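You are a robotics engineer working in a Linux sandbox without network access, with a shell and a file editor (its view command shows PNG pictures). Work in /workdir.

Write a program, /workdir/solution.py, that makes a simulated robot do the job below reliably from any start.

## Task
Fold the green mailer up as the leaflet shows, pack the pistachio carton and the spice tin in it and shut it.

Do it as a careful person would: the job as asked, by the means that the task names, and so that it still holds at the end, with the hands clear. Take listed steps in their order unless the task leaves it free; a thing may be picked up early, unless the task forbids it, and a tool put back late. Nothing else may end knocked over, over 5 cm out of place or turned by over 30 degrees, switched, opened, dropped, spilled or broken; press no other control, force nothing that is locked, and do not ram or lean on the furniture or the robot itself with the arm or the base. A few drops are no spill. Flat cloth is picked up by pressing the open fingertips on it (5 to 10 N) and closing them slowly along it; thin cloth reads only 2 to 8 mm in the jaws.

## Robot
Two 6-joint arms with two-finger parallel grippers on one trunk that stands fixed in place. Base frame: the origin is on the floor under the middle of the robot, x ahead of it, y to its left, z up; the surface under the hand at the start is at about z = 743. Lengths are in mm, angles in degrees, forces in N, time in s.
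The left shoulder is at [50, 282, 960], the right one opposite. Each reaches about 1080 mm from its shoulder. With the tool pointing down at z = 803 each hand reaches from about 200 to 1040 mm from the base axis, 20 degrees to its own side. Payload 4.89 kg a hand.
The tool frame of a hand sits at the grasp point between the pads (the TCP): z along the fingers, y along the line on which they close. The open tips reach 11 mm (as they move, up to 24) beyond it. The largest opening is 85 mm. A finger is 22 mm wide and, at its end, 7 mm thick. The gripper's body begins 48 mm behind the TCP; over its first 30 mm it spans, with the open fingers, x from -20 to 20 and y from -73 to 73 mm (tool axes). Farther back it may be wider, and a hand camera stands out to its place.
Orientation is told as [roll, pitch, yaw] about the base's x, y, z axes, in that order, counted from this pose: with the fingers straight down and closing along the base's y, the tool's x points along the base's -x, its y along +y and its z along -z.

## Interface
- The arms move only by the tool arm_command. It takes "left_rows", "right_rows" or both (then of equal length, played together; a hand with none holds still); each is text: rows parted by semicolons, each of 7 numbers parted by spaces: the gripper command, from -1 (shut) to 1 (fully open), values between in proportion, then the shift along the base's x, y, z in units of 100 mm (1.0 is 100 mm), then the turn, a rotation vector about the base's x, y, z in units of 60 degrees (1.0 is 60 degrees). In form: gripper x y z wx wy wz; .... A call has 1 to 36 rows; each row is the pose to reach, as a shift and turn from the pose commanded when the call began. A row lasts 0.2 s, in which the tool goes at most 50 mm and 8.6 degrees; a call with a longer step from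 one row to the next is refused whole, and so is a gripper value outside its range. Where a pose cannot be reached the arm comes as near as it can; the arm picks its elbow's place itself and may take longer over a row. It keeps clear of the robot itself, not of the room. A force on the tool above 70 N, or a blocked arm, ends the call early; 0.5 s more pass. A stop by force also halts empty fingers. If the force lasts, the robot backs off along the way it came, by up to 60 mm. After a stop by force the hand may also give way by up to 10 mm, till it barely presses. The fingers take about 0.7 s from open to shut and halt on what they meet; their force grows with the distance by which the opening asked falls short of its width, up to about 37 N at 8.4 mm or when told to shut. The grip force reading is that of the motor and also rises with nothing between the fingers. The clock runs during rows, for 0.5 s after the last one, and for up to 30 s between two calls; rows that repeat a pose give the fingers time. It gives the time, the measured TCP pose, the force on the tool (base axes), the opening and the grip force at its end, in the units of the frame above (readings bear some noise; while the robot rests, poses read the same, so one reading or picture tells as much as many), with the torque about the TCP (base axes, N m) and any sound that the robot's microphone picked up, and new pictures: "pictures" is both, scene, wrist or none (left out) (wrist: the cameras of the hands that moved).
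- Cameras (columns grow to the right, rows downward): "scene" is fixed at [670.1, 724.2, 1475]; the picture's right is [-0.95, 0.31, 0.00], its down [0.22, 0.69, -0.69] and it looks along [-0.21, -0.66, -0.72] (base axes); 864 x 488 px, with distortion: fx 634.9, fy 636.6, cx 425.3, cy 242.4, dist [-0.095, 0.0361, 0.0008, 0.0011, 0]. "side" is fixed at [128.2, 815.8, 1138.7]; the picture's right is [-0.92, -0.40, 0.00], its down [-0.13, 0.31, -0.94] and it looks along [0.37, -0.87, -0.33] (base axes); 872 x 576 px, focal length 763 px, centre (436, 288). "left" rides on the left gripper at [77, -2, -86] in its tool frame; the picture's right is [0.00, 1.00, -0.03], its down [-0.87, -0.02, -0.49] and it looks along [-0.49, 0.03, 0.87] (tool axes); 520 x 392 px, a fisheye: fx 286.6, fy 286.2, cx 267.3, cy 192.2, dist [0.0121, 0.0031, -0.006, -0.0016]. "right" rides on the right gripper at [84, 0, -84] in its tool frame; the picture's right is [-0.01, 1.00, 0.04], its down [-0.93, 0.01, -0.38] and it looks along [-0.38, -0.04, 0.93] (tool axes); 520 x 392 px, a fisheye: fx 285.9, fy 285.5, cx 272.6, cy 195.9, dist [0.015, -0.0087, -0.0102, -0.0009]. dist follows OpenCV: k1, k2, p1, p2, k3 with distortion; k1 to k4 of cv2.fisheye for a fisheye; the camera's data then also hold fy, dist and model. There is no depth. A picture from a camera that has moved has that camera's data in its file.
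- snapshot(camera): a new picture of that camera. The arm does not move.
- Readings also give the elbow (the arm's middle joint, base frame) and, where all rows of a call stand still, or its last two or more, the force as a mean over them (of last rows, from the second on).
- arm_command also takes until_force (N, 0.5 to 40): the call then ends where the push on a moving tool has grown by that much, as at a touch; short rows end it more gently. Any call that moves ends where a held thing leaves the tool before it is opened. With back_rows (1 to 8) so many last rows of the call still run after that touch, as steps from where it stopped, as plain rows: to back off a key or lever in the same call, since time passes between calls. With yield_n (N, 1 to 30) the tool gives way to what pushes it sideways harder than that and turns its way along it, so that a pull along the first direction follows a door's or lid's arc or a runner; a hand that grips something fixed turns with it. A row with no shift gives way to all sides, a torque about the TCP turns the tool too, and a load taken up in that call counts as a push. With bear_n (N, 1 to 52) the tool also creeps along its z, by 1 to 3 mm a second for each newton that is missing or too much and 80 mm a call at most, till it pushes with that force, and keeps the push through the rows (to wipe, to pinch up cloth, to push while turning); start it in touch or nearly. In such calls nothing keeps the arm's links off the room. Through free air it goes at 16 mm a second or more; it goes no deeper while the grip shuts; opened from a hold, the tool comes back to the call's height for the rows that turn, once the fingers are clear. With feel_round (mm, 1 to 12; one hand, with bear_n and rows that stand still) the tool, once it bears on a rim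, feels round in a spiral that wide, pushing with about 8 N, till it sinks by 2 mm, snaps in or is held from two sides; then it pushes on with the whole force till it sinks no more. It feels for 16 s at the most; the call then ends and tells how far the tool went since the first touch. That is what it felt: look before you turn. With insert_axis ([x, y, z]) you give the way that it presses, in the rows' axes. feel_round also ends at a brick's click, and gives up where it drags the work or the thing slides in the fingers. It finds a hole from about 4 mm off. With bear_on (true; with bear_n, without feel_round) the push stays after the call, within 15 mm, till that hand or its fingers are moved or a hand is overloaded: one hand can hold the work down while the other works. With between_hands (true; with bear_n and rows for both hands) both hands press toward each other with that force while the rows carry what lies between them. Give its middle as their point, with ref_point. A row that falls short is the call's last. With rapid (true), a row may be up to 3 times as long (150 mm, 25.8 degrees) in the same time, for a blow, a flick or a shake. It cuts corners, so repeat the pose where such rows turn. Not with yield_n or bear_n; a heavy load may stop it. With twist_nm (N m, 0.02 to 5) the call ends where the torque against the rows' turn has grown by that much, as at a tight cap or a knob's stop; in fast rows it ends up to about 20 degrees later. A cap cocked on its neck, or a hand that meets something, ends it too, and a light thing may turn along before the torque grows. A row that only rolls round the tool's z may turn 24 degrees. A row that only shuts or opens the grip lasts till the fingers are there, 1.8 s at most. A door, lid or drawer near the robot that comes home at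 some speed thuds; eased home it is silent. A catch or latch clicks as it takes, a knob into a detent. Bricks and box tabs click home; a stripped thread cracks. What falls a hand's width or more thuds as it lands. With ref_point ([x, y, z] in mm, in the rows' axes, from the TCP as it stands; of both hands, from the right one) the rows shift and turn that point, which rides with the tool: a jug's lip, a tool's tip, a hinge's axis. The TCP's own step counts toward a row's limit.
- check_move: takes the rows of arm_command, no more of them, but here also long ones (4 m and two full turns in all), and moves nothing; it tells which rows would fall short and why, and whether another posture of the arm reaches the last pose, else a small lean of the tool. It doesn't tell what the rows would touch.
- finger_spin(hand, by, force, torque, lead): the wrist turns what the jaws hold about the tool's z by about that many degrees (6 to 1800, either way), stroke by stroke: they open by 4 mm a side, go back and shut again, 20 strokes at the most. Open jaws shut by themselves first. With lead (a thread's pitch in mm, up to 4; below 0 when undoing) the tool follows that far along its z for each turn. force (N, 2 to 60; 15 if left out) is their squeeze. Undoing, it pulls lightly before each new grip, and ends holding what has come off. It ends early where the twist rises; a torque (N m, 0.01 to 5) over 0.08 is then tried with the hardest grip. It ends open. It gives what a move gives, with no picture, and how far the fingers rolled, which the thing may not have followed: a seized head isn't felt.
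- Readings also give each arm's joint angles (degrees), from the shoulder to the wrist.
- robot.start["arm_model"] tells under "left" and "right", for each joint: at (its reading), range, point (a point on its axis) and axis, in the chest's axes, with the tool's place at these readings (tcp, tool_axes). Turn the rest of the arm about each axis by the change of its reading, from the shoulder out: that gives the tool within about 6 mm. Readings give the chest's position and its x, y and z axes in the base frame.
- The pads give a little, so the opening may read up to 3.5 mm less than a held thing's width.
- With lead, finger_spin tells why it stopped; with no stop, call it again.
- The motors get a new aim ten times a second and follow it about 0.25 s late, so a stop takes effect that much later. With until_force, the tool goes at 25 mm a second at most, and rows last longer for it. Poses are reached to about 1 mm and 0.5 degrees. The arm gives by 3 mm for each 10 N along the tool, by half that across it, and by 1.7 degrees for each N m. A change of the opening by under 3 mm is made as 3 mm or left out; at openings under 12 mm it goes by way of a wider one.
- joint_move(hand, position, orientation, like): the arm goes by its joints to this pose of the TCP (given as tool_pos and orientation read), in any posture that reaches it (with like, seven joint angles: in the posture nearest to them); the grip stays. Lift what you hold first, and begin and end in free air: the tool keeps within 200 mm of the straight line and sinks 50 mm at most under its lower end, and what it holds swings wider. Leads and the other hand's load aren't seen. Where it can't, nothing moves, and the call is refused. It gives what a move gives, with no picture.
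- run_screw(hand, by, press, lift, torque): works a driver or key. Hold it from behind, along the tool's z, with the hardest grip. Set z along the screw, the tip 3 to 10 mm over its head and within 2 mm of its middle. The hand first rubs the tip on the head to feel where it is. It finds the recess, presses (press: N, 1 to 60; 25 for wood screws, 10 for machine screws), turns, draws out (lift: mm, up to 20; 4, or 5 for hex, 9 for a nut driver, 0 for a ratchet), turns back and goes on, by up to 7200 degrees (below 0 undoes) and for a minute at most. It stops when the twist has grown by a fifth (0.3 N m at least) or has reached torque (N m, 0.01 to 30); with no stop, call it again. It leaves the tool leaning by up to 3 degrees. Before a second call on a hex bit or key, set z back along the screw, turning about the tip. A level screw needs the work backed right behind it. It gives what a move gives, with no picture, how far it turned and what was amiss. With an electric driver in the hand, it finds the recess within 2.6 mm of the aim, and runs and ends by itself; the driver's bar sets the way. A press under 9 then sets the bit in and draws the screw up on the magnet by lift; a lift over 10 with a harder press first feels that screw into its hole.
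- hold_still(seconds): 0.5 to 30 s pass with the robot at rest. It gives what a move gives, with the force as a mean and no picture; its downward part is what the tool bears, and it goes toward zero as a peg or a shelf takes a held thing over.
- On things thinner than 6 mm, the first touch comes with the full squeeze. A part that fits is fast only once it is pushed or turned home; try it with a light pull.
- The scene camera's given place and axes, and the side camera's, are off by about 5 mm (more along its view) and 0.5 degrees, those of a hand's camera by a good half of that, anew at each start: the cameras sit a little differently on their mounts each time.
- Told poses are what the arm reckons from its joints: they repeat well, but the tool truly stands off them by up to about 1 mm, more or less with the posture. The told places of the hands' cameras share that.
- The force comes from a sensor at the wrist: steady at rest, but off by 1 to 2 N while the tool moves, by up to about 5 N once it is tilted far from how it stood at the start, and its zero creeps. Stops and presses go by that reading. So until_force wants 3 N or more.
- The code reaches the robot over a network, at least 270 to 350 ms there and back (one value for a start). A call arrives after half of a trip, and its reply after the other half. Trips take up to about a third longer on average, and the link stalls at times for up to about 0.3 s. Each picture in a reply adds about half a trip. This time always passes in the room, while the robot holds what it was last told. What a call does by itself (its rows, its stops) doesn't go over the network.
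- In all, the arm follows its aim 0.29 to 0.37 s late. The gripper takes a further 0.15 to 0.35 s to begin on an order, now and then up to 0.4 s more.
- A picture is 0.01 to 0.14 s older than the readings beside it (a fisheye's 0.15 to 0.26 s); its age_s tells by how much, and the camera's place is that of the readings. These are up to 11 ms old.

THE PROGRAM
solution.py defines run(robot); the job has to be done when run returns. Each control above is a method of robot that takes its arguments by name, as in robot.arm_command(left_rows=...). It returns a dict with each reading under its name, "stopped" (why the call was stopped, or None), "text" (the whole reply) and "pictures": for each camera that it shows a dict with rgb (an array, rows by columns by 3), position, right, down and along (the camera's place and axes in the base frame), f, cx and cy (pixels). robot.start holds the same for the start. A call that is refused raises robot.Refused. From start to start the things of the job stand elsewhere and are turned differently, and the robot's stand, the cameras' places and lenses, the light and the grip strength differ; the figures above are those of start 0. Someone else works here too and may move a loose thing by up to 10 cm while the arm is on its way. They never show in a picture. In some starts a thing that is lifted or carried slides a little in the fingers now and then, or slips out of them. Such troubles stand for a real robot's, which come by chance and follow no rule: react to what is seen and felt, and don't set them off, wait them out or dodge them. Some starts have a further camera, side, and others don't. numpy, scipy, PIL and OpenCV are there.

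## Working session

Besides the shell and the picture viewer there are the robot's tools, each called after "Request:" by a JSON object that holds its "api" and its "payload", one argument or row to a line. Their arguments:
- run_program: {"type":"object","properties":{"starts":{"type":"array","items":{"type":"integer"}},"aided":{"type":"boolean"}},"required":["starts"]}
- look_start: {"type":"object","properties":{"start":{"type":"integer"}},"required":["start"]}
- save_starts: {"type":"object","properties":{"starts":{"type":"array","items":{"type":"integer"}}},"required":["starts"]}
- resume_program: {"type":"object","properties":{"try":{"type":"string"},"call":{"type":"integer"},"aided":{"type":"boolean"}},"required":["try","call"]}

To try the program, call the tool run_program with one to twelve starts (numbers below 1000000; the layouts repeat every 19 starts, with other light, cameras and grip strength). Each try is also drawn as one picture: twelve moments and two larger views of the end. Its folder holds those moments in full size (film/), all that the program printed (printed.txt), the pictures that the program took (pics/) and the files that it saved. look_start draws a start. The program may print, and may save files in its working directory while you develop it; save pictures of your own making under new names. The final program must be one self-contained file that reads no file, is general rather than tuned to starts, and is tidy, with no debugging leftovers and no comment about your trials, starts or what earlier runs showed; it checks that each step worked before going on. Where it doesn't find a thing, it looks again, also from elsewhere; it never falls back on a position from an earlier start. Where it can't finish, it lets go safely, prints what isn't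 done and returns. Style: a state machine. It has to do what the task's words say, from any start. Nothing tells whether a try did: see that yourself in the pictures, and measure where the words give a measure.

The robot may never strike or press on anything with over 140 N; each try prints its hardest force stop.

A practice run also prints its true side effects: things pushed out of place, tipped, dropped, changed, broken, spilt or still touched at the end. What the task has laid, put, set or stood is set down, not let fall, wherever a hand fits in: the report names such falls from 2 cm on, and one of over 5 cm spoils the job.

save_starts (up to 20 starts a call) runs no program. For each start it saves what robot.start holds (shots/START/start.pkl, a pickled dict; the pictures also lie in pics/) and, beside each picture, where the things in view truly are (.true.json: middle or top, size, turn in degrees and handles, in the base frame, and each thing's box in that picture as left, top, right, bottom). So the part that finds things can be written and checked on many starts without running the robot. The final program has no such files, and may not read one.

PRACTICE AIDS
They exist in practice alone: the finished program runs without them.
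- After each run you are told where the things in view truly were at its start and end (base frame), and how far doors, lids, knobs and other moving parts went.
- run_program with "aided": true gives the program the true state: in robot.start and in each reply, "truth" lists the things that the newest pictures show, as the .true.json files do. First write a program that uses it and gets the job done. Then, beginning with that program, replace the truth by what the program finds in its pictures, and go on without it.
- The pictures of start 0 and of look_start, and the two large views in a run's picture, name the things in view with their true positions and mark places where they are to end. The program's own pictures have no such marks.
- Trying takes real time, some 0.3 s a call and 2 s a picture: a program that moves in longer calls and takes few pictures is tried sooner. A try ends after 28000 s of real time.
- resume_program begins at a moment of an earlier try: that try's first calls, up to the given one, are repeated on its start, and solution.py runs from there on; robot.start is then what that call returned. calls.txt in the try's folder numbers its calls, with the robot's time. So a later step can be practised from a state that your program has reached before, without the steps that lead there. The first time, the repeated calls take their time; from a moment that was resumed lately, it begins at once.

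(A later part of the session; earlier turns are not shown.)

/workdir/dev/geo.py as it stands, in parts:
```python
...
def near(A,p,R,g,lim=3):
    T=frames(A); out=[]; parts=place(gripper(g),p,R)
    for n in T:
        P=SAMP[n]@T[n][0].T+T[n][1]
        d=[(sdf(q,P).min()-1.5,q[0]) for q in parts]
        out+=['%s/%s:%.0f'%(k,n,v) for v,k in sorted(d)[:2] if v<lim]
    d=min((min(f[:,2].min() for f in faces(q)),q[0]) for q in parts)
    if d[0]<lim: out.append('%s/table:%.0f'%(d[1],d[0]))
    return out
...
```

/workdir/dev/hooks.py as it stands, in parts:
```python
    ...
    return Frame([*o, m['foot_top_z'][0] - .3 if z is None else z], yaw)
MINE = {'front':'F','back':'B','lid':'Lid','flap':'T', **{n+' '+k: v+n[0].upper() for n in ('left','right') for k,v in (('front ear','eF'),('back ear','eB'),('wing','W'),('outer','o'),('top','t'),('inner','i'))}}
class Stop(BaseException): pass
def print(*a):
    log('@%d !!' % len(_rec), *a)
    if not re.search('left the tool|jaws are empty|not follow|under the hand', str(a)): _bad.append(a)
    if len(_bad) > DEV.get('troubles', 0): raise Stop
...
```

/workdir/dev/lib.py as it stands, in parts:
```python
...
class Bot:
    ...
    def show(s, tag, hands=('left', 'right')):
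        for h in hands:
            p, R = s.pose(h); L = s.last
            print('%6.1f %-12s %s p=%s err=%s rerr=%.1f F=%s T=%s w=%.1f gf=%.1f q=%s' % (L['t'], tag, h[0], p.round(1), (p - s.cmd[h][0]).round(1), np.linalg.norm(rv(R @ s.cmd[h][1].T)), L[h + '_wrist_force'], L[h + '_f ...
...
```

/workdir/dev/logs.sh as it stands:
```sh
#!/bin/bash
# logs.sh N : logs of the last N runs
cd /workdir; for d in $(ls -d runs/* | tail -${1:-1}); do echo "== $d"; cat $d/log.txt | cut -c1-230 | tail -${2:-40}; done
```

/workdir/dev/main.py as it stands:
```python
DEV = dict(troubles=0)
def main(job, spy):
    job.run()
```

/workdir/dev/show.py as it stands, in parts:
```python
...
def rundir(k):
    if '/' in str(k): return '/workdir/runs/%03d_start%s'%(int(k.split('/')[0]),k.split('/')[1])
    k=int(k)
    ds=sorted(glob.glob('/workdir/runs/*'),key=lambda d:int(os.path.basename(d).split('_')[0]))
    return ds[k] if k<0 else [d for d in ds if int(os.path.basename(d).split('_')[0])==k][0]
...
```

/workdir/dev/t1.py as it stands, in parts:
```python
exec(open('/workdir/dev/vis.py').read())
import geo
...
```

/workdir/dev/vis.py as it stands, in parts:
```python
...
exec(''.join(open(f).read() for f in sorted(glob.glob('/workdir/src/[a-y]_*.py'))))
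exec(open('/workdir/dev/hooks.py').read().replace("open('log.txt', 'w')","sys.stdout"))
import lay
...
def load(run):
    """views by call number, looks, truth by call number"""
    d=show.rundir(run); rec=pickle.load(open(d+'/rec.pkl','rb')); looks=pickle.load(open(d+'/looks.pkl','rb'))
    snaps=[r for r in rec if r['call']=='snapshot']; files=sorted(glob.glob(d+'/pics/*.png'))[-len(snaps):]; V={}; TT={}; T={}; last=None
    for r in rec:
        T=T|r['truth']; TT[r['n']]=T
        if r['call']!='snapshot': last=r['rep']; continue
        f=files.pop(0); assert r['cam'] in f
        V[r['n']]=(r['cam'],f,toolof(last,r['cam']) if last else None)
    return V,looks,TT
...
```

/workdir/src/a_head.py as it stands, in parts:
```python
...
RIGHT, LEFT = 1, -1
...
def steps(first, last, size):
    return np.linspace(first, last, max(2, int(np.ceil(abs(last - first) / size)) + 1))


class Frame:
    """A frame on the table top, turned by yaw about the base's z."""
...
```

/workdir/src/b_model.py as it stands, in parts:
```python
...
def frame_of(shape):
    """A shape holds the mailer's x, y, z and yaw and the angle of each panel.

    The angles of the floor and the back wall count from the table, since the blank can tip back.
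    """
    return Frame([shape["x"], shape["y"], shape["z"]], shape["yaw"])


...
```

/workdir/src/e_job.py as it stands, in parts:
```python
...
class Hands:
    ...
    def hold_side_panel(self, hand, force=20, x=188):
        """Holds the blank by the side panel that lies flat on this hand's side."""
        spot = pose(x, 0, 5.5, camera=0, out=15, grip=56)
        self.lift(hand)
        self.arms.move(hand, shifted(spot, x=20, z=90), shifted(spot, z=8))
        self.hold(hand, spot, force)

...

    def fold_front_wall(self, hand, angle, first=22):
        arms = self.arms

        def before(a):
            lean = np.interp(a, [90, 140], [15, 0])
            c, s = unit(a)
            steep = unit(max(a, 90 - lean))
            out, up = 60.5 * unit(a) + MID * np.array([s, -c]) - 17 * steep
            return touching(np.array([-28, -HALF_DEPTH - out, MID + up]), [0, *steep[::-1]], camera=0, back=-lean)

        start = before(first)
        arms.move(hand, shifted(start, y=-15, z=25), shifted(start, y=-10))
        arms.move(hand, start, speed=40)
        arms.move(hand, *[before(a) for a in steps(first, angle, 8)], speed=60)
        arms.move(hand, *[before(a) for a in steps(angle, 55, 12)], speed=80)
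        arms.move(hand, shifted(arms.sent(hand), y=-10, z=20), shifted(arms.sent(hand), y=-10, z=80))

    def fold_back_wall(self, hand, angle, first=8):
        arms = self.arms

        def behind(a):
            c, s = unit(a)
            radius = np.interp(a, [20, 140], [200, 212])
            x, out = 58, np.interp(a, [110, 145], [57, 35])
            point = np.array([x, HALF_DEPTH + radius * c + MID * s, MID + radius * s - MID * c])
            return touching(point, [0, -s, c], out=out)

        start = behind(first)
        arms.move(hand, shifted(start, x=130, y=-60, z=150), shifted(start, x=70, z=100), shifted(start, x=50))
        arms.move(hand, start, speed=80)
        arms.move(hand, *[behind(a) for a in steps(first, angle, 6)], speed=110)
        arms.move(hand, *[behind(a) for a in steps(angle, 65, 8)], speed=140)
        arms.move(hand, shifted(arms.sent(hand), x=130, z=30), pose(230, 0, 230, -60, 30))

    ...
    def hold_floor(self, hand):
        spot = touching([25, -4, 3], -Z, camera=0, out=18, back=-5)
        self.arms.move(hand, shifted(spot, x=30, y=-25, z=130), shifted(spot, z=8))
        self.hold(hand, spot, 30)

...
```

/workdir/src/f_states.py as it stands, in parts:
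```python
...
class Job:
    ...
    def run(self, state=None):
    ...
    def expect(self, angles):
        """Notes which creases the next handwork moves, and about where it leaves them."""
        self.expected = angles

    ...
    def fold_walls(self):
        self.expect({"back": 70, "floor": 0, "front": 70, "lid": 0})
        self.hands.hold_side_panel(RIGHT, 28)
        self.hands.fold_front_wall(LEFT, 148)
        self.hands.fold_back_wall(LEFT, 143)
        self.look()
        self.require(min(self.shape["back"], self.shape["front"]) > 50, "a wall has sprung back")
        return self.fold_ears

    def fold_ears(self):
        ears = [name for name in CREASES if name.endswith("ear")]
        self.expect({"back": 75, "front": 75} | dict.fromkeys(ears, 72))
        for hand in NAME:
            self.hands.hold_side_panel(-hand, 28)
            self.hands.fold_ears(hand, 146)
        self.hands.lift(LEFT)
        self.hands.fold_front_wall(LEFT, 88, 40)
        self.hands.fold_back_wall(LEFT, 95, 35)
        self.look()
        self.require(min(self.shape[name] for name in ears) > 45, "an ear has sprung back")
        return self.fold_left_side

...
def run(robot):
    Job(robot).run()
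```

View /workdir/v/a.png

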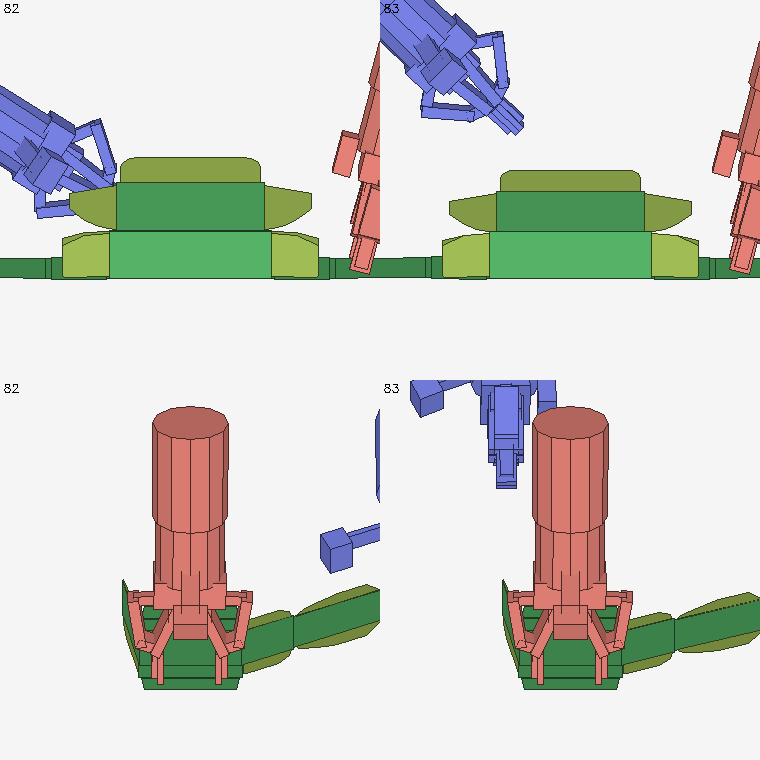

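```bash
cd /workdir && cat > dev/res.py <<'E'
"""res.py RUN CALL 'python body' [troubles] -> writes dev/main.py that restores the estimate and runs body"""
import sys,pickle; sys.path.insert(0,'/workdir/dev'); import show
d=show.rundir(sys.argv[1]); looks=pickle.load(open(d+'/looks.pkl','rb')); rec=pickle.load(open(d+'/rec.pkl','rb'))
n=int(sys.argv[2]); off=len([l for l in open(d+'/calls.txt') if l[0].isdigit()])-len(rec)
l=[l for l in looks if l['n']<=n][-1]; w=looks[-1]['work']; fl=lambda D:{k:round(float(v),3) for k,v in D.items()}
open('/workdir/dev/main.py','w').write('''DEV = dict(troubles=%s)
def main(job, spy):
    arms, hands = job.arms, job.hands
    job.shape.update(%r); job.eyes.mounts.update(%r); job.expected = %r; job.workplace = Frame(*%r); arms.frame = frame_of(job.shape); job.looked(1)
    %s
'''%(sys.argv[4] if len(sys.argv)>4 else 0,fl(l['shape']),fl(l['mounts']),l['expected'],w,sys.argv[3].strip().replace('\n','\n    ')))
print('resume',d,'call',n+off)
E
cat > full <<'E'
#!/bin/bash
cd /workdir; printf 'DEV = dict(troubles=%s)\ndef main(job, spy):\n    job.run()\n' ${1:-0} > dev/main.py; ./mk
E
chmod +x full
python3 dev/res.py 38/1 82 '
def behind(a):
    c, s = unit(a); radius = np.interp(a, [20, 140], [200, 212])
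    return touching(np.array([58, HALF_DEPTH + radius * c + MID * s, MID + radius * s - MID * c]), [0, -s, c], out=57)
spy.snapshot(camera="side")
for a in range(11,100,6): arms.move(LEFT, behind(a), speed=110)
' && ./mk
```

```text
resume /workdir/runs/038_start1 call 82
```

Request:
{"api": "resume_program", "payload": {
  "try": "038_start1",
  "call": 82,
  "aided": true
}}

```text
start 1: the program ran to its end; ended at 189 s after 16 calls; force stops 0; side effects: mailer right inner is still touched; picture: runs/039_start1/film.png
truly, at the start (base frame, mm): green mailer middle [484.0, 28.0, 751.0], turned -85.0 degrees; pistachio carton middle [472.0, 373.0, 759.0], turned 35.0 degrees; green mailer inside top [488.0, 28.0, 753.0], turned -85.0 degrees; spice tin middle [543.0, -266.0, 758.0], turned -43.0 degrees; green mailer right inner wall middle [499.0, -163.0, 751.0], turned to 0.0 degrees (shut 90.0, open 0.0); green mailer right wall top middle [496.0, -130.0, 751.0], turned to 0.0 degrees (shut 90.0, open 0.0); green mailer right outer wall middle [494.0, -96.0, 751.0], turned to -0.0 degrees (shut 90.0, open 0.0); green mailer right back ear middle [578.0, -80.0, 751.0], turned to 0.0 degrees (shut 90.0, open 0.0); green mailer left lid wing middle [648.0, 145.0, 751.0], turned to 0.0 degrees (shut 90.0, open 0.0); mailer leaflet middle [883.0, 101.0, 882.0], turned -78.0 degrees; green mailer right front ear middle [408.0, -94.0, 751.0], turned to -0.0 degrees (shut 90.0, open 0.0); green mailer left back ear middle [560.0, 149.0, 751.0], turned to 0.0 degrees (shut 90.0, open 0.0); green mailer right lid wing middle [665.0, -63.0, 751.0], turned to 0.0 degrees (shut 90.0, open 0.0); green mailer left inner wall middle [469.0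, 218.0, 751.0], turned to 0.0 degrees (shut 90.0, open 0.0); green mailer back wall middle [571.0, 35.0, 751.0], turned to -0.0 degrees (shut 90.0, open 0.0); green mailer left wall top middle [471.0, 185.0, 751.0], turned to 0.0 degrees (shut 90.0, open 0.0)
truly, at the end (base frame, mm): green mailer middle [447.0, 22.0, 751.0], turned -82.0 degrees; pistachio carton middle [472.0, 373.0, 759.0], turned 35.0 degrees; green mailer inside top [451.0, 23.0, 753.0], turned -82.0 degrees; spice tin middle [543.0, -266.0, 758.0], turned -43.0 degrees; green mailer right inner wall middle [472.0, -167.0, 751.0], turned to 0.2 degrees (shut 90.0, open 0.0); green mailer right wall top middle [468.0, -134.0, 751.0], turned to -0.2 degrees (shut 90.0, open 0.0); green mailer right outer wall middle [463.0, -101.0, 751.0], turned to -0.0 degrees (shut 90.0, open 0.0); green mailer right front ear middle [396.0, -100.0, 779.0], turned to -1.0 degrees (shut 90.0, open 0.0); green mailer right back ear middle [546.0, -80.0, 759.0], turned to 0.3 degrees (shut 90.0, open 0.0); green mailer right lid wing middle [628.0, -59.0, 781.0], turned to 0.2 degrees (shut 90.0, open 0.0); green mailer front wall middle [381.0, 13.0, 780.0], turned to 71.9 degrees (shut 90.0, open 0.0); green mailer back wall middle [532.0, 34.0, 759.0], turned to 15.0 degrees (shut 90.0, open 0.0); green mailer left back ear middle [515.0, 147.0, 759.0], turned to -0.1 degrees (shut 90.0, open 0.0); green mailer left front ear middle [366.0, 127.0, 779.0], turned to -1.0 degrees (shut 90.0, open 0.0); green mailer left outer wall middle [430.0, 145.0, 752.0], turned to 0.6 degrees (shut 90.0, open 0.0); green mailer left lid wing middle [601.0, 148.0, 781.0], turned to -0.0 degrees (shut 90.0, open 0.0)
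truly, parts that move: green mailer right inner wall turns from 90 (shut) to 0 (open) degrees: 0 at the start, 0 to 1.9 on the way, 0.2 at the end; green mailer right wall top turns from 90 (shut) to 0 (open) degrees: 0 at the start, -0.2 to 2.4 on the way, -0.2 at the end; green mailer right outer wall turns from 90 (shut) to 0 (open) degrees: -0 at the start, -0 to 3.3 on the way, -0 at the end; green mailer right back ear turns from 90 (shut) to 0 (open) degrees: 0 at the start, 0 to 0.3 on the way, 0.3 at the end; green mailer left lid wing turns from 90 (shut) to 0 (open) degrees: 0 at the start, 0 to 0 on the way, -0 at the end; green mailer right front ear turns from 90 (shut) to 0 (open) degrees: -0 at the start, -3.4 to -0 on the way, -1 at the end; green mailer left back ear turns from 90 (shut) to 0 (open) degrees: 0 at the start, -0.2 to 0 on the way, -0.1 at the end; green mailer right lid wing turns from 90 (shut) to 0 (open) degrees: 0 at the start, 0 to 0.2 on the way, 0.2 at the end
```

```bash
cd /workdir && ALL=1 python3 dev/show.py | cut -c1-170
```

```text
2  L(-58,256,22 g0 F1,0,0 ) B=17 F=72 M(0,5,-1,0)
3  L(-58,253,42 g0 F1,-1,0 plate-/T:-2) B=20
4  L(-58,248,63 g0 F1,1,0 plate-/T:-5 pad-/T:-1) B=24 M(0,5,-1,1)
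5  L(-59,241,83 g0 F0,1,0 plate-/T:-5 pad-/T:-4) B=28 Lid=2 M(0,5,-1,2)
6  L(-59,232,102 g0 F1,0,-1 pad-/T:-5 plate-/T:-4) B=32 oR=2 M(0,5,-1,3)
7  L(-59,220,120 g0 F1,1,1 pad+/T:-5 pad-/T:-5) B=35 Lid=5 tR=2 M(0,5,-1,5)
8  L(-58,207,137 g0 F2,1,0 pad+/T:-5 plate+/T:-4) B=38 iR=2 M(1,5,-1,7)
9  L(-58,191,153 g0 F1,0,-1 ) B=15 Lid=-1 oR=-0 tR=-0 iR=0 M(0,5,-1,0)
10  L(-58,174,168 g0 F1,0,1 ) 
11  L(-58,156,180 g0 F1,0,0 ) 
12  L(-58,136,190 g0 F1,1,1 ) 
13  L(-59,115,198 g0 F1,1,1 ) 
14  L(-58,94,204 g0 F1,0,1 ) 
15  L(-59,72,207 g0 F0,0,0 ) 
16  L(-58,50,208 g0 F1,0,0 ) 
```

```bash
cd /workdir && python3 - <<'E'
s=open('src/e_job.py').read()
s=s.replace("hand, angle, first=8)","hand, first, angle, last)").replace("for a in steps(angle, 65, 8)], speed=140","for a in steps(angle, last, 8)], speed=140")
s=s.replace("x, out = 58, np.interp(a, [110, 145], [57, 35])","x, out = np.interp(a, [8, 25], [58, 50]), np.interp(a, [110, 145], [57, 35])")
s=s.replace("def fold_front_wall(self, hand, angle, first=22)","def fold_front_wall(self, hand, first, angle)")
open('src/e_job.py','w').write(s)
s=open('src/f_states.py').read()
s=s.replace('''        self.hands.hold_side_panel(RIGHT, 28)
        self.hands.fold_front_wall(LEFT, 148)
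        self.hands.fold_back_wall(LEFT, 143)
''','''        if self.shape["back"] < 35:
            self.hands.hold_floor(RIGHT)
            self.hands.fold_back_wall(LEFT, 8, 90, 40)
        self.hands.hold_side_panel(RIGHT, 28)
        self.hands.fold_front_wall(LEFT, 22, 148)
        self.hands.fold_back_wall(LEFT, 22, 143, 65)
''').replace("fold_front_wall(LEFT, 88, 40)","fold_front_wall(LEFT, 40, 88)").replace("fold_back_wall(LEFT, 95, 35)","fold_back_wall(LEFT, 35, 95, 65)")
open('src/f_states.py','w').write(s)
s=open('dev/hooks.py').read()
s=s.replace("MINE = {'front'","MINE = {'floor':'tip','front'")
open('dev/hooks.py','w').write(s)
E
python3 dev/res.py 38/1 71 'job.run(job.fold_walls)' && ./mk
```

```text
resume /workdir/runs/038_start1 call 71
```

Request:
{"api": "resume_program", "payload": {
  "try": "038_start1",
  "call": 69,
  "aided": true
}}

```text
start 1: the program ran to its end; ended at 570 s after 183 calls; force stops 0; side effects: none; picture: runs/040_start1/film.png
truly, at the start (base frame, mm): green mailer middle [484.0, 28.0, 751.0], turned -85.0 degrees; pistachio carton middle [472.0, 373.0, 759.0], turned 35.0 degrees; green mailer inside top [488.0, 28.0, 753.0], turned -85.0 degrees; spice tin middle [543.0, -266.0, 758.0], turned -43.0 degrees; green mailer right inner wall middle [499.0, -163.0, 751.0], turned to 0.0 degrees (shut 90.0, open 0.0); green mailer right wall top middle [496.0, -130.0, 751.0], turned to 0.0 degrees (shut 90.0, open 0.0); green mailer right outer wall middle [494.0, -96.0, 751.0], turned to -0.0 degrees (shut 90.0, open 0.0); green mailer right back ear middle [578.0, -80.0, 751.0], turned to 0.0 degrees (shut 90.0, open 0.0); green mailer left lid wing middle [648.0, 145.0, 751.0], turned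 to 0.0 degrees (shut 90.0, open 0.0); mailer leaflet middle [883.0, 101.0, 882.0], turned -78.0 degrees; green mailer right front ear middle [408.0, -94.0, 751.0], turned to -0.0 degrees (shut 90.0, open 0.0); green mailer left back ear middle [560.0, 149.0, 751.0], turned to 0.0 degrees (shut 90.0, open 0.0); green mailer right lid wing middle [665.0, -63.0, 751.0], turned to 0.0 degrees (shut 90.0, open 0.0); green mailer left inner wall middle [469.0, 218.0, 751.0], turned to 0.0 degrees (shut 90.0, open 0.0); green mailer back wall middle [571.0, 35.0, 751.0], turned to -0.0 degrees (shut 90.0, open 0.0); green mailer left wall top middle [471.0, 185.0, 751.0], turned to 0.0 degrees (shut 90.0, open 0.0)
truly, at the end (base frame, mm): green mailer middle [453.0, 50.0, 751.0], turned -83.0 degrees; pistachio carton middle [472.0, 373.0, 759.0], turned 35.0 degrees; green mailer inside top [457.0, 50.0, 753.0], turned -83.0 degrees; spice tin middle [543.0, -266.0, 758.0], turned -43.0 degrees; green mailer left lid wing middle [501.0, 161.0, 868.0], turned to 0.0 degrees (shut 90.0, open 0.0); green mailer right lid wing middle [527.0, -46.0, 868.0], turned to 0.2 degrees (shut 90.0, open 0.0); green mailer tuck flap middle [516.0, 58.0, 949.0], turned to 1.3 degrees (shut 90.0, open 0.0); green mailer left wall top middle [442.0, 139.0, 812.0], turned to 89.7 degrees (shut 90.0, open 0.0); green mailer left front ear middle [410.0, 135.0, 781.0], turned to 89.5 degrees (shut 90.0, open 0.0); green mailer left outer wall middle [442.0, 143.0, 782.0], turned to 89.5 degrees (shut 90.0, open 0.0); green mailer left inner wall middle [443.0, 136.0, 782.0], turned to 89.7 degrees (shut 90.0, open 0.0); green mailer lid middle [514.0, 57.0, 867.0], turned to 0.3 degrees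 (shut 90.0, open 0.0); green mailer right front ear middle [432.0, -52.0, 781.0], turned to 71.1 degrees (shut 90.0, open 0.0); green mailer left back ear middle [475.0, 143.0, 781.0], turned to 89.5 degrees (shut 90.0, open 0.0); green mailer right inner wall middle [477.0, -140.0, 751.0], turned to -0.3 degrees (shut 90.0, open 0.0); green mailer right wall top middle [473.0, -107.0, 752.0], turned to -0.3 degrees (shut 90.0, open 0.0)
truly, parts that move: green mailer right inner wall turns from 90 (shut) to 0 (open) degrees: 0 at the start, -0.4 to 9.7 on the way, -0.3 at the end; green mailer right wall top turns from 90 (shut) to 0 (open) degrees: 0 at the start, -0.5 to 9.6 on the way, -0.3 at the end; green mailer right outer wall turns from 90 (shut) to 0 (open) degrees: -0 at the start, -0 to 3.3 on the way, 0.8 at the end; green mailer right back ear turns from 90 (shut) to 0 (open) degrees: 0 at the start, -1.1 to 139 on the way, 71.1 at the end; green mailer left lid wing turns from 90 (shut) to 0 (open) degrees: 0 at the start, 0 to 0 on the way, 0 at the end; green mailer right front ear turns from 90 (shut) to 0 (open) degrees: -0 at the start, -2 to 139.3 on the way, 71.1 at the end; green mailer left back ear turns from 90 (shut) to 0 (open) degrees: 0 at the start, -1.1 to 138.5 on the way, 89.5 at the end; green mailer right lid wing turns from 90 (shut) to 0 (open) degrees: 0 at the start, 0 to 0.2 on the way, 0.2 at the end
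```

```bash
cd /workdir && dev/logs.sh; python3 dev/show.py | cut -c1-190 | head -70
```

```text
== runs/040_start1
@0  m1.00 tip=0 F=25 B=17 Lid=1
@26 fold walls m0.94 err 0.9 0.4 -0.2 y0.2 tip=-0? F=70? B=66? Lid=3?
@75 fold ears m0.97 err 0.4 0.4 -0.2 y0.2 F=70? B=68? eFL=91(72!) eBL=81(72!) eFR=84(72!) eBR=70
@131 fold left side m0.88 err 1.3 0.0 -0.2 y-0.4 F=90? B=87? Lid=0 eFL=92 eBL=90 oL=88 tL=88 iL=92 eFR=84(71!)
@183 fold right side m0.81 err 1.7 1.0 -0.2 y0.1 F=96? B=88? Lid=-1 eFR=90(71!) eBR=105? oR=-3? tR=18(-0!) iR=-13(-0!)
@183 !! fold right side: the tabs did not click home
1 hold_floor<fold_walls R(25,-3,15 g0 F0,0,1 ) F=29 B=18 M(0,0,0,0)
3 hold<hold_floor R(24,-3,6 g0 F6,-7,28 pad+/floor:-0 pad-/floor:-0)  M(-1,0,0,0)
6 fold_back_wall<fold_walls L(-49,68,208 g0 F0,1,0 pad+/T:1 pad-/T:1) B=83 Lid=10 T=2 M(-1,1,-1,0)
7  L(-49,221,118 g0 F1,0,1 plate-/T:-1 knuck-/T:-1) B=42 Lid=2
8  L(-229,-1,229 g0 F1,1,0 ) B=35
14 fold_front_wall<fold_walls L(29,-24,31 g0 F-1,-5,6 pad+/F:-1 plate+/F:-1) F=137 eFL=-2 eFR=-2 M(-1,9,-3,0)
15  L(28,-101,30 g0 F0,1,0 ) F=71
19 fold_back_wall<fold_walls L(-50,-107,138 g0 F0,1,2 pad+/T:-2 plate+/T:-0) B=135 Lid=11
20  L(-49,155,181 g0 F0,0,0 pad-/T:-1 plate-/T:0) B=68 Lid=1
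22 park<look L(-229,0,230 g0 F0,0,0 ) R(209,0,78 g56 F0,0,0 )  stopped in row 3 (right hand): the held thing left the tool; the commanded 
27 hold_side_panel<fold_ears L(-189,0,13 g57 F0,0,0 )  M(-1,0,0,0)
28 hold<hold_side_panel L(-187,2,5 g58 F-1,0,23 pad-/iL:-1 pad+/iL:-1)  M(0,0,0,0)
30 fold_ears<fold_ears R(127,43,33 g0 F1,2,0 pad+/eBR:-1 plate+/eBR:-1) B=85 eBR=40 M(0,-1,0,0)
31  R(100,25,32 g0 F1,1,0 plate+/eBR:-2 pad+/eBR:0) B=82 eBR=88
32  R(78,25,28 g0 F1,-1,-1 plate+/eBR:-1 pad+/eBR:-0) B=72 eBR=123
33  R(67,30,25 g0 F1,-1,0 pad+/eBR:-1 plate+/eBR:1) B=68 eBR=139
34  R(116,30,25 g0 F0,1,0 ) B=64 eBR=71
37  R(127,-42,33 g0 F1,0,1 pad+/eFR:-2 plate+/eFR:-1) F=85 eFR=42 M(0,0,0,0)
38  R(102,-24,32 g0 F0,-1,0 plate+/eFR:-1) eFR=89
39  R(79,-22,28 g0 F0,0,1 plate+/eFR:-1 pad+/eFR:1) F=75 eFR=124
40  R(68,-27,25 g0 F1,0,1 plate+/eFR:-1 pad+/eFR:-0) F=72 eFR=139
41  R(119,-31,24 g0 F0,0,0 ) F=68 eFR=72
47  L(-128,43,33 g0 F-1,2,0 pad-/eBL:-1 plate-/eBL:-0) B=84 eBL=40
48  L(-101,25,32 g0 F-1,2,0 plate-/eBL:-1 pad-/eBL:1) B=80 eBL=88
49  L(-78,24,28 g0 F-2,2,0 plate-/eBL:-0 pad-/eBL:1) B=72 eBL=124
50  L(-68,30,26 g0 F-1,1,0 pad-/eBL:0 plate-/eBL:1) B=67 eBL=138
51  L(-117,30,25 g0 F1,1,0 ) B=64 eBL=72
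54  L(-128,-43,33 g0 F0,-1,0 plate-/eFL:-1 pad-/eFL:-0) F=85 eFL=41 M(0,1,0,0)
55  L(-103,-25,32 g0 F-2,0,1 plate-/eFL:-0) eFL=89
56  L(-79,-23,28 g0 F-1,0,0 plate-/eFL:-1 pad-/eFL:1) F=75 eFL=126
57  L(-69,-28,26 g0 F-1,1,1 pad-/eFL:-0 plate-/eFL:0) F=72 eFL=140
58  L(-119,-31,24 g0 F0,1,0 ) F=68 eFL=72
63 fold_front_wall<fold_ears L(27,-70,45 g0 F-1,0,-1 plate+/F:-1) F=87
64  L(27,-100,30 g0 F-1,1,0 ) F=72
68 fold_back_wall<fold_ears L(-51,51,209 g0 F1,1,0 pad+/T:-0 pad-/T:1) B=92 Lid=3
69  L(-50,156,181 g0 F1,1,1 ) B=68 Lid=1
71 park<look L(-231,0,230 g0 F0,0,0 ) R(208,1,78 g56 F0,0,0 )  stopped in row 3 (right hand): the held thing left the tool; the commanded 
76 hold_floor<fold_side R(25,-4,15 g0 F1,0,0 )  M(0,0,0,0)
90 raise_side<fold_side L(-200,-5,38 g0 F-2,1,0 pad+/iL:-0 pad-/iL:-0) oL=6 tL=8 iL=44
91  L(-63,-4,93 g0 F-2,1,1 pad-/iL:0 pad+/iL:0) F=67 B=63 eFL=93 eBL=93 oL=91 tL=10 iL=48
92  L(-57,-4,63 g0 F0,1,3 pad+/iL:-0 pad-/iL:-0) HANDS(19, 'conn', 'conn') tL=14 iL=94
93  L(-168,-4,86 g0 F1,1,0 ) eFL=72 eBL=72 oL=47 tL=3 iL=47 M(-1,1,0,0)
94 stand_side<fold_side L(-148,-16,59 g0 F-1,0,0 pad+/iL:0 pad-/iL:0) oL=50
95  L(-99,-15,74 g0 F-2,0,1 pad+/iL:1 pad-/iL:1) B=61 eFL=90 eBL=90 oL=90 iL=50
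96  L(-97,-15,72 g0 F-1,0,6 pad-/tL:1 pad+/tL:1 pad-/iL:-0 pad+/iL:-0) tL=7 iL=67
97 lift<square_walls R(23,-4,85 g0 F1,0,0 ) iL=70
98 square_walls<fold_side R(97,0,69 g85 F0,0,1 ) F=66
99  R(97,3,52 g28 F2,-1,5 pad+/eFR:-2 plate+/eFR:-0 pad-/eBR:-2) F=89 B=80
100 crease_rim<fold_side L(-94,-15,71 g0 F-4,-2,13 pad+/tL:-0 pad-/tL:-0 pad+/iL:-0 pad-/iL:-0) tL=18 iL=81
101  L(-93,-15,70 g0 F-4,-2,17 pad+/tL:-1 pad-/tL:-1 pad+/iL:-1 pad-/iL:-1) tL=20
102  L(-92,-14,69 g0 F-1,-2,18 pad+/tL:-1 pad-/tL:-1 pad+/iL:-1 pad-/iL:-1) tL=32 iL=76
103  L(-91,-15,68 g0 F0,-1,21 pad-/tL:-1 pad+/tL:-1 pad-/iL:-1 pad+/iL:-1) tL=44 iL=71
104  L(-86,-14,70 g0 F-8,-2,26 pad-/oL:-0 pad+/oL:-0 pad-/tL:-0 pad+/tL:-0 pad-/iL:-0 pad+/iL:0) tL=51 iL=47 M(0,1,0,0)
105 lift<tuck_inner_wall R(96,2,101 g28 F0,0,0 ) eFL=92
106 tuck_inner_wall<fold_side R(-36,-9,65 g0 F1,2,1 pad-/iL:-0) eBL=91
107  L(-88,-14,66 g0 F-5,0,15 pad-/oL:-1 pad+/oL:-1 pad-/tL:-1 pad+/tL:-1 pad-/iL:-1 pad+/iL:-1) eFL=90 tL=49 iL=49 M(3,0,0,0)
108  R(-66,-8,21 g0 F2,2,2 pad+/iL:-0 pad-/iL:1) tL=54 iL=107
109  R(-83,-8,19 g0 F16,0,-3 pad+/eFL:-0 pad+/iL:-3 plate+/iL:-1) HANDS(18, 'foll+', 'pad+') tL=58 iL=121 M(2,1,1,0)
110  L(-87,-14,66 g0 F-10,0,21 pad-/tL:-1 pad+/tL:-1 pad-/iL:-1 pad+/iL:-1) HANDS(13, 'coupl+', 'pad+') tL=63 iL=117 M(1,1,1,0)
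111  L(-86,-14,65 g0 F-11,-5,41 pad-/oL:1 pad+/oL:1 pad-/tL:-1 pad+/tL:-1 pad-/iL:-1 pad+/iL:-1) R(-84,-8,17 g0 F9,2,3 pad+/eFL:1 pad+/iL:-2 plate+/iL:-0) HANDS(13, 'coupl+', 'pad+') B=82 eB
112  L(-86,-14,69 g0 F-7,-1,21 pad+/oL:-1 pad-/oL:-1 pad+/tL:-1 pad-/tL:-1) HANDS(17, 'foll+', 'pad+') F=86 tL=75 iL=105 M(0,2,1,0)
114  L(-87,-14,64 g0 F-3,0,7 pad+/oL:-0 pad-/oL:-0 pad+/tL:-0 pad-/tL:-0 pad+/iL:0 pad-/iL:0) F=82 tL=52 iL=82 M(6,3,2,0)
115  R(-67,-9,21 g0 F2,2,1 pad+/iL:-1 pad-/iL:0) tL=55 iL=109
116  R(-84,-8,20 g0 F22,1,-1 pad+/eFL:0 pad+/iL:-2 plate+/iL:-1) tL=60 iL=120 M(0,4,2,0)
117  L(-86,-14,66 g0 F-9,-1,21 pad-/tL:-1 pad+/tL:-1 pad-/iL:-1 pad+/iL:-1) HANDS(10, 'coupl+', 'pad+') tL=65 iL=115 M(-3,4,2,0)
118  L(-86,-14,65 g0 F-9,-4,38 pad-/oL:1 pad+/oL:1 pad-/tL:-1 pad+/tL:-1 pad-/iL:-1 pad+/iL:-1) R(-86,-8,19 g0 F9,2,5 pad+/eFL:1 pad+/iL:-1 plate+/iL:0) HANDS(11, 'coupl+', 'pad+') tL=72 iL=
119  L(-87,-14,70 g0 F-8,-3,24 pad-/oL:-1 pad+/oL:-1 pad-/tL:-1 pad+/tL:-1 pad+/iL:1 pad-/iL:1) HANDS(16, 'foll+', 'pad+') F=83 tL=75 iL=105
121  L(-88,-14,65 g0 F-5,-1,13 pad+/oL:-1 pad-/oL:-1 pad+/tL:-1 pad-/tL:-1) tL=72 iL=108 M(2,5,2,0)
123  R(-85,-8,20 g0 F24,0,1 pad+/eFL:0 pad+/iL:-2 plate+/iL:-1) HANDS(19, 'foll+', 'pad+')  M(-2,6,2,0)
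124  L(-87,-14,65 g0 F-7,0,17 pad-/oL:1 pad+/oL:1 pad-/tL:-1 pad+/tL:-1 pad-/iL:-1 pad+/iL:-1) HANDS(8, 'coupl+', 'pad+') tL=76 iL=104 M(-5,6,2,0)
```

```bash
cd /workdir
sed -i 's/for v,k in sorted(d)\[:2\] if v<lim/for v,k in sorted(d)[:1] if v<lim/' dev/geo.py; python3 dev/show.py 40 111:111;  python3 dev/show.py 40 125:126; ALL=1 python3 dev/show.py 40 132:147 | cut -c1-150; ALL=1 python3 dev/show.py 40 79:89 | cut -c1-150
```

```text
111 tuck_inner_wall<fold_side L(-86,-14,65 g0 F-11,-5,41 pad-/oL:1 pad-/tL:-1 pad-/iL:-1) R(-84,-8,17 g0 F9,2,3 pad+/eFL:1 pad+/iL:-2) HANDS(13, 'coupl+', 'pad+') F=88 B=82 eFL=90 eFR=71 eBL=90 eBR=71 oL=90 tL=72 iL=108 M(1,1,1,0)
125 tuck_inner_wall<fold_side L(-86,-14,64 g0 F-7,-4,36 pad-/oL:-0 pad-/tL:-1 pad-/iL:-1) R(-89,-8,19 g0 F8,2,4 pad+/eFL:0 pad+/iL:-2) HANDS(8, 'coupl+', 'pad+') F=83 B=83 eFL=90 eFR=71 eBL=90 eBR=71 oL=90 tL=84 iL=96 M(-5,6,2,0) heard: click, click
126  R(69,-20,141 g0 F0,1,0 ) tL=90 iL=90
132 hold_floor<fold_side L(-26,-5,15 g0 F0,1,0 ) F=87 B=87 eFL=90 eFR=71 eBL=90 eBR=71 oL=90 tL=90 iL=90 M(-1,-1,0,0)
133 hold<hold_floor L(-25,-5,6 g0 F-7,-5,24 pad-/floor:-0 coupl-/F:1) 
134  L(-25,-5,6 g0 F-7,-7,30 pad-/floor:-0 coupl-/F:1) 
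135 pry<raise_side R(240,-5,9 g0 F0,0,1 ) 
136  R(238,-5,0 g0 F1,-3,7 pad-/table:-0)  M(-1,0,0,0)
137  R(230,-4,0 g0 F1,0,0 pad-/iR:-3 pad-/table:0) 
138  R(230,-4,1 g0 F9,-2,1 pad-/iR:-3 pad-/table:1) 
139  R(230,-4,4 g0 F7,0,0 pad-/iR:-3) 
140  R(230,-4,8 g0 F8,-2,0 pad-/iR:-3) tR=2 iR=2
141  R(229,-4,13 g0 F10,-2,1 pad-/iR:-3) tR=5 iR=5
142  R(228,-4,17 g0 F9,-1,1 pad-/iR:-3) tR=8 iR=8
143  R(227,-4,21 g0 F9,-1,1 pad-/iR:-3) tR=10 iR=10
144  R(191,-4,57 g0 F1,0,0 ) tR=-0 iR=-0
145  R(237,-5,36 g0 F0,0,1 ) 
146 raise_side<fold_side R(233,-4,8 g0 F0,1,1 ) 
147  R(199,-4,38 g0 F1,1,0 ) 
79 pry<raise_side L(-240,-4,8 g0 F0,0,0 ) F=72 B=67 eFL=72 eFR=72 eBL=72 eBR=71 M(0,0,0,0)
80  L(-239,-4,0 g0 F-3,-1,8 pad+/table:0) 
81  L(-231,-4,0 g0 F-6,-1,2 pad-/iL:-2 pad+/table:0) 
82  L(-231,-4,3 g0 F-8,1,0 pad-/iL:-2) 
83  L(-231,-4,8 g0 F-10,-1,0 pad-/iL:-2) oL=2 tL=2 iL=2
84  L(-230,-4,13 g0 F-9,1,0 pad-/iL:-2) oL=-0 tL=6 iL=6
85  L(-230,-4,16 g0 F-10,1,1 pad-/iL:-2) tL=7 iL=7
86  L(-228,-4,21 g0 F-9,2,1 pad-/iL:-2) tL=10 iL=10
87  L(-193,-4,58 g0 F-4,-1,4 pad+/iL:-0) tL=13 iL=58
88  L(-238,-4,36 g0 F0,1,0 ) tL=2 iL=27
89 raise_side<fold_side L(-233,-4,7 g0 F0,1,0 ) 
```

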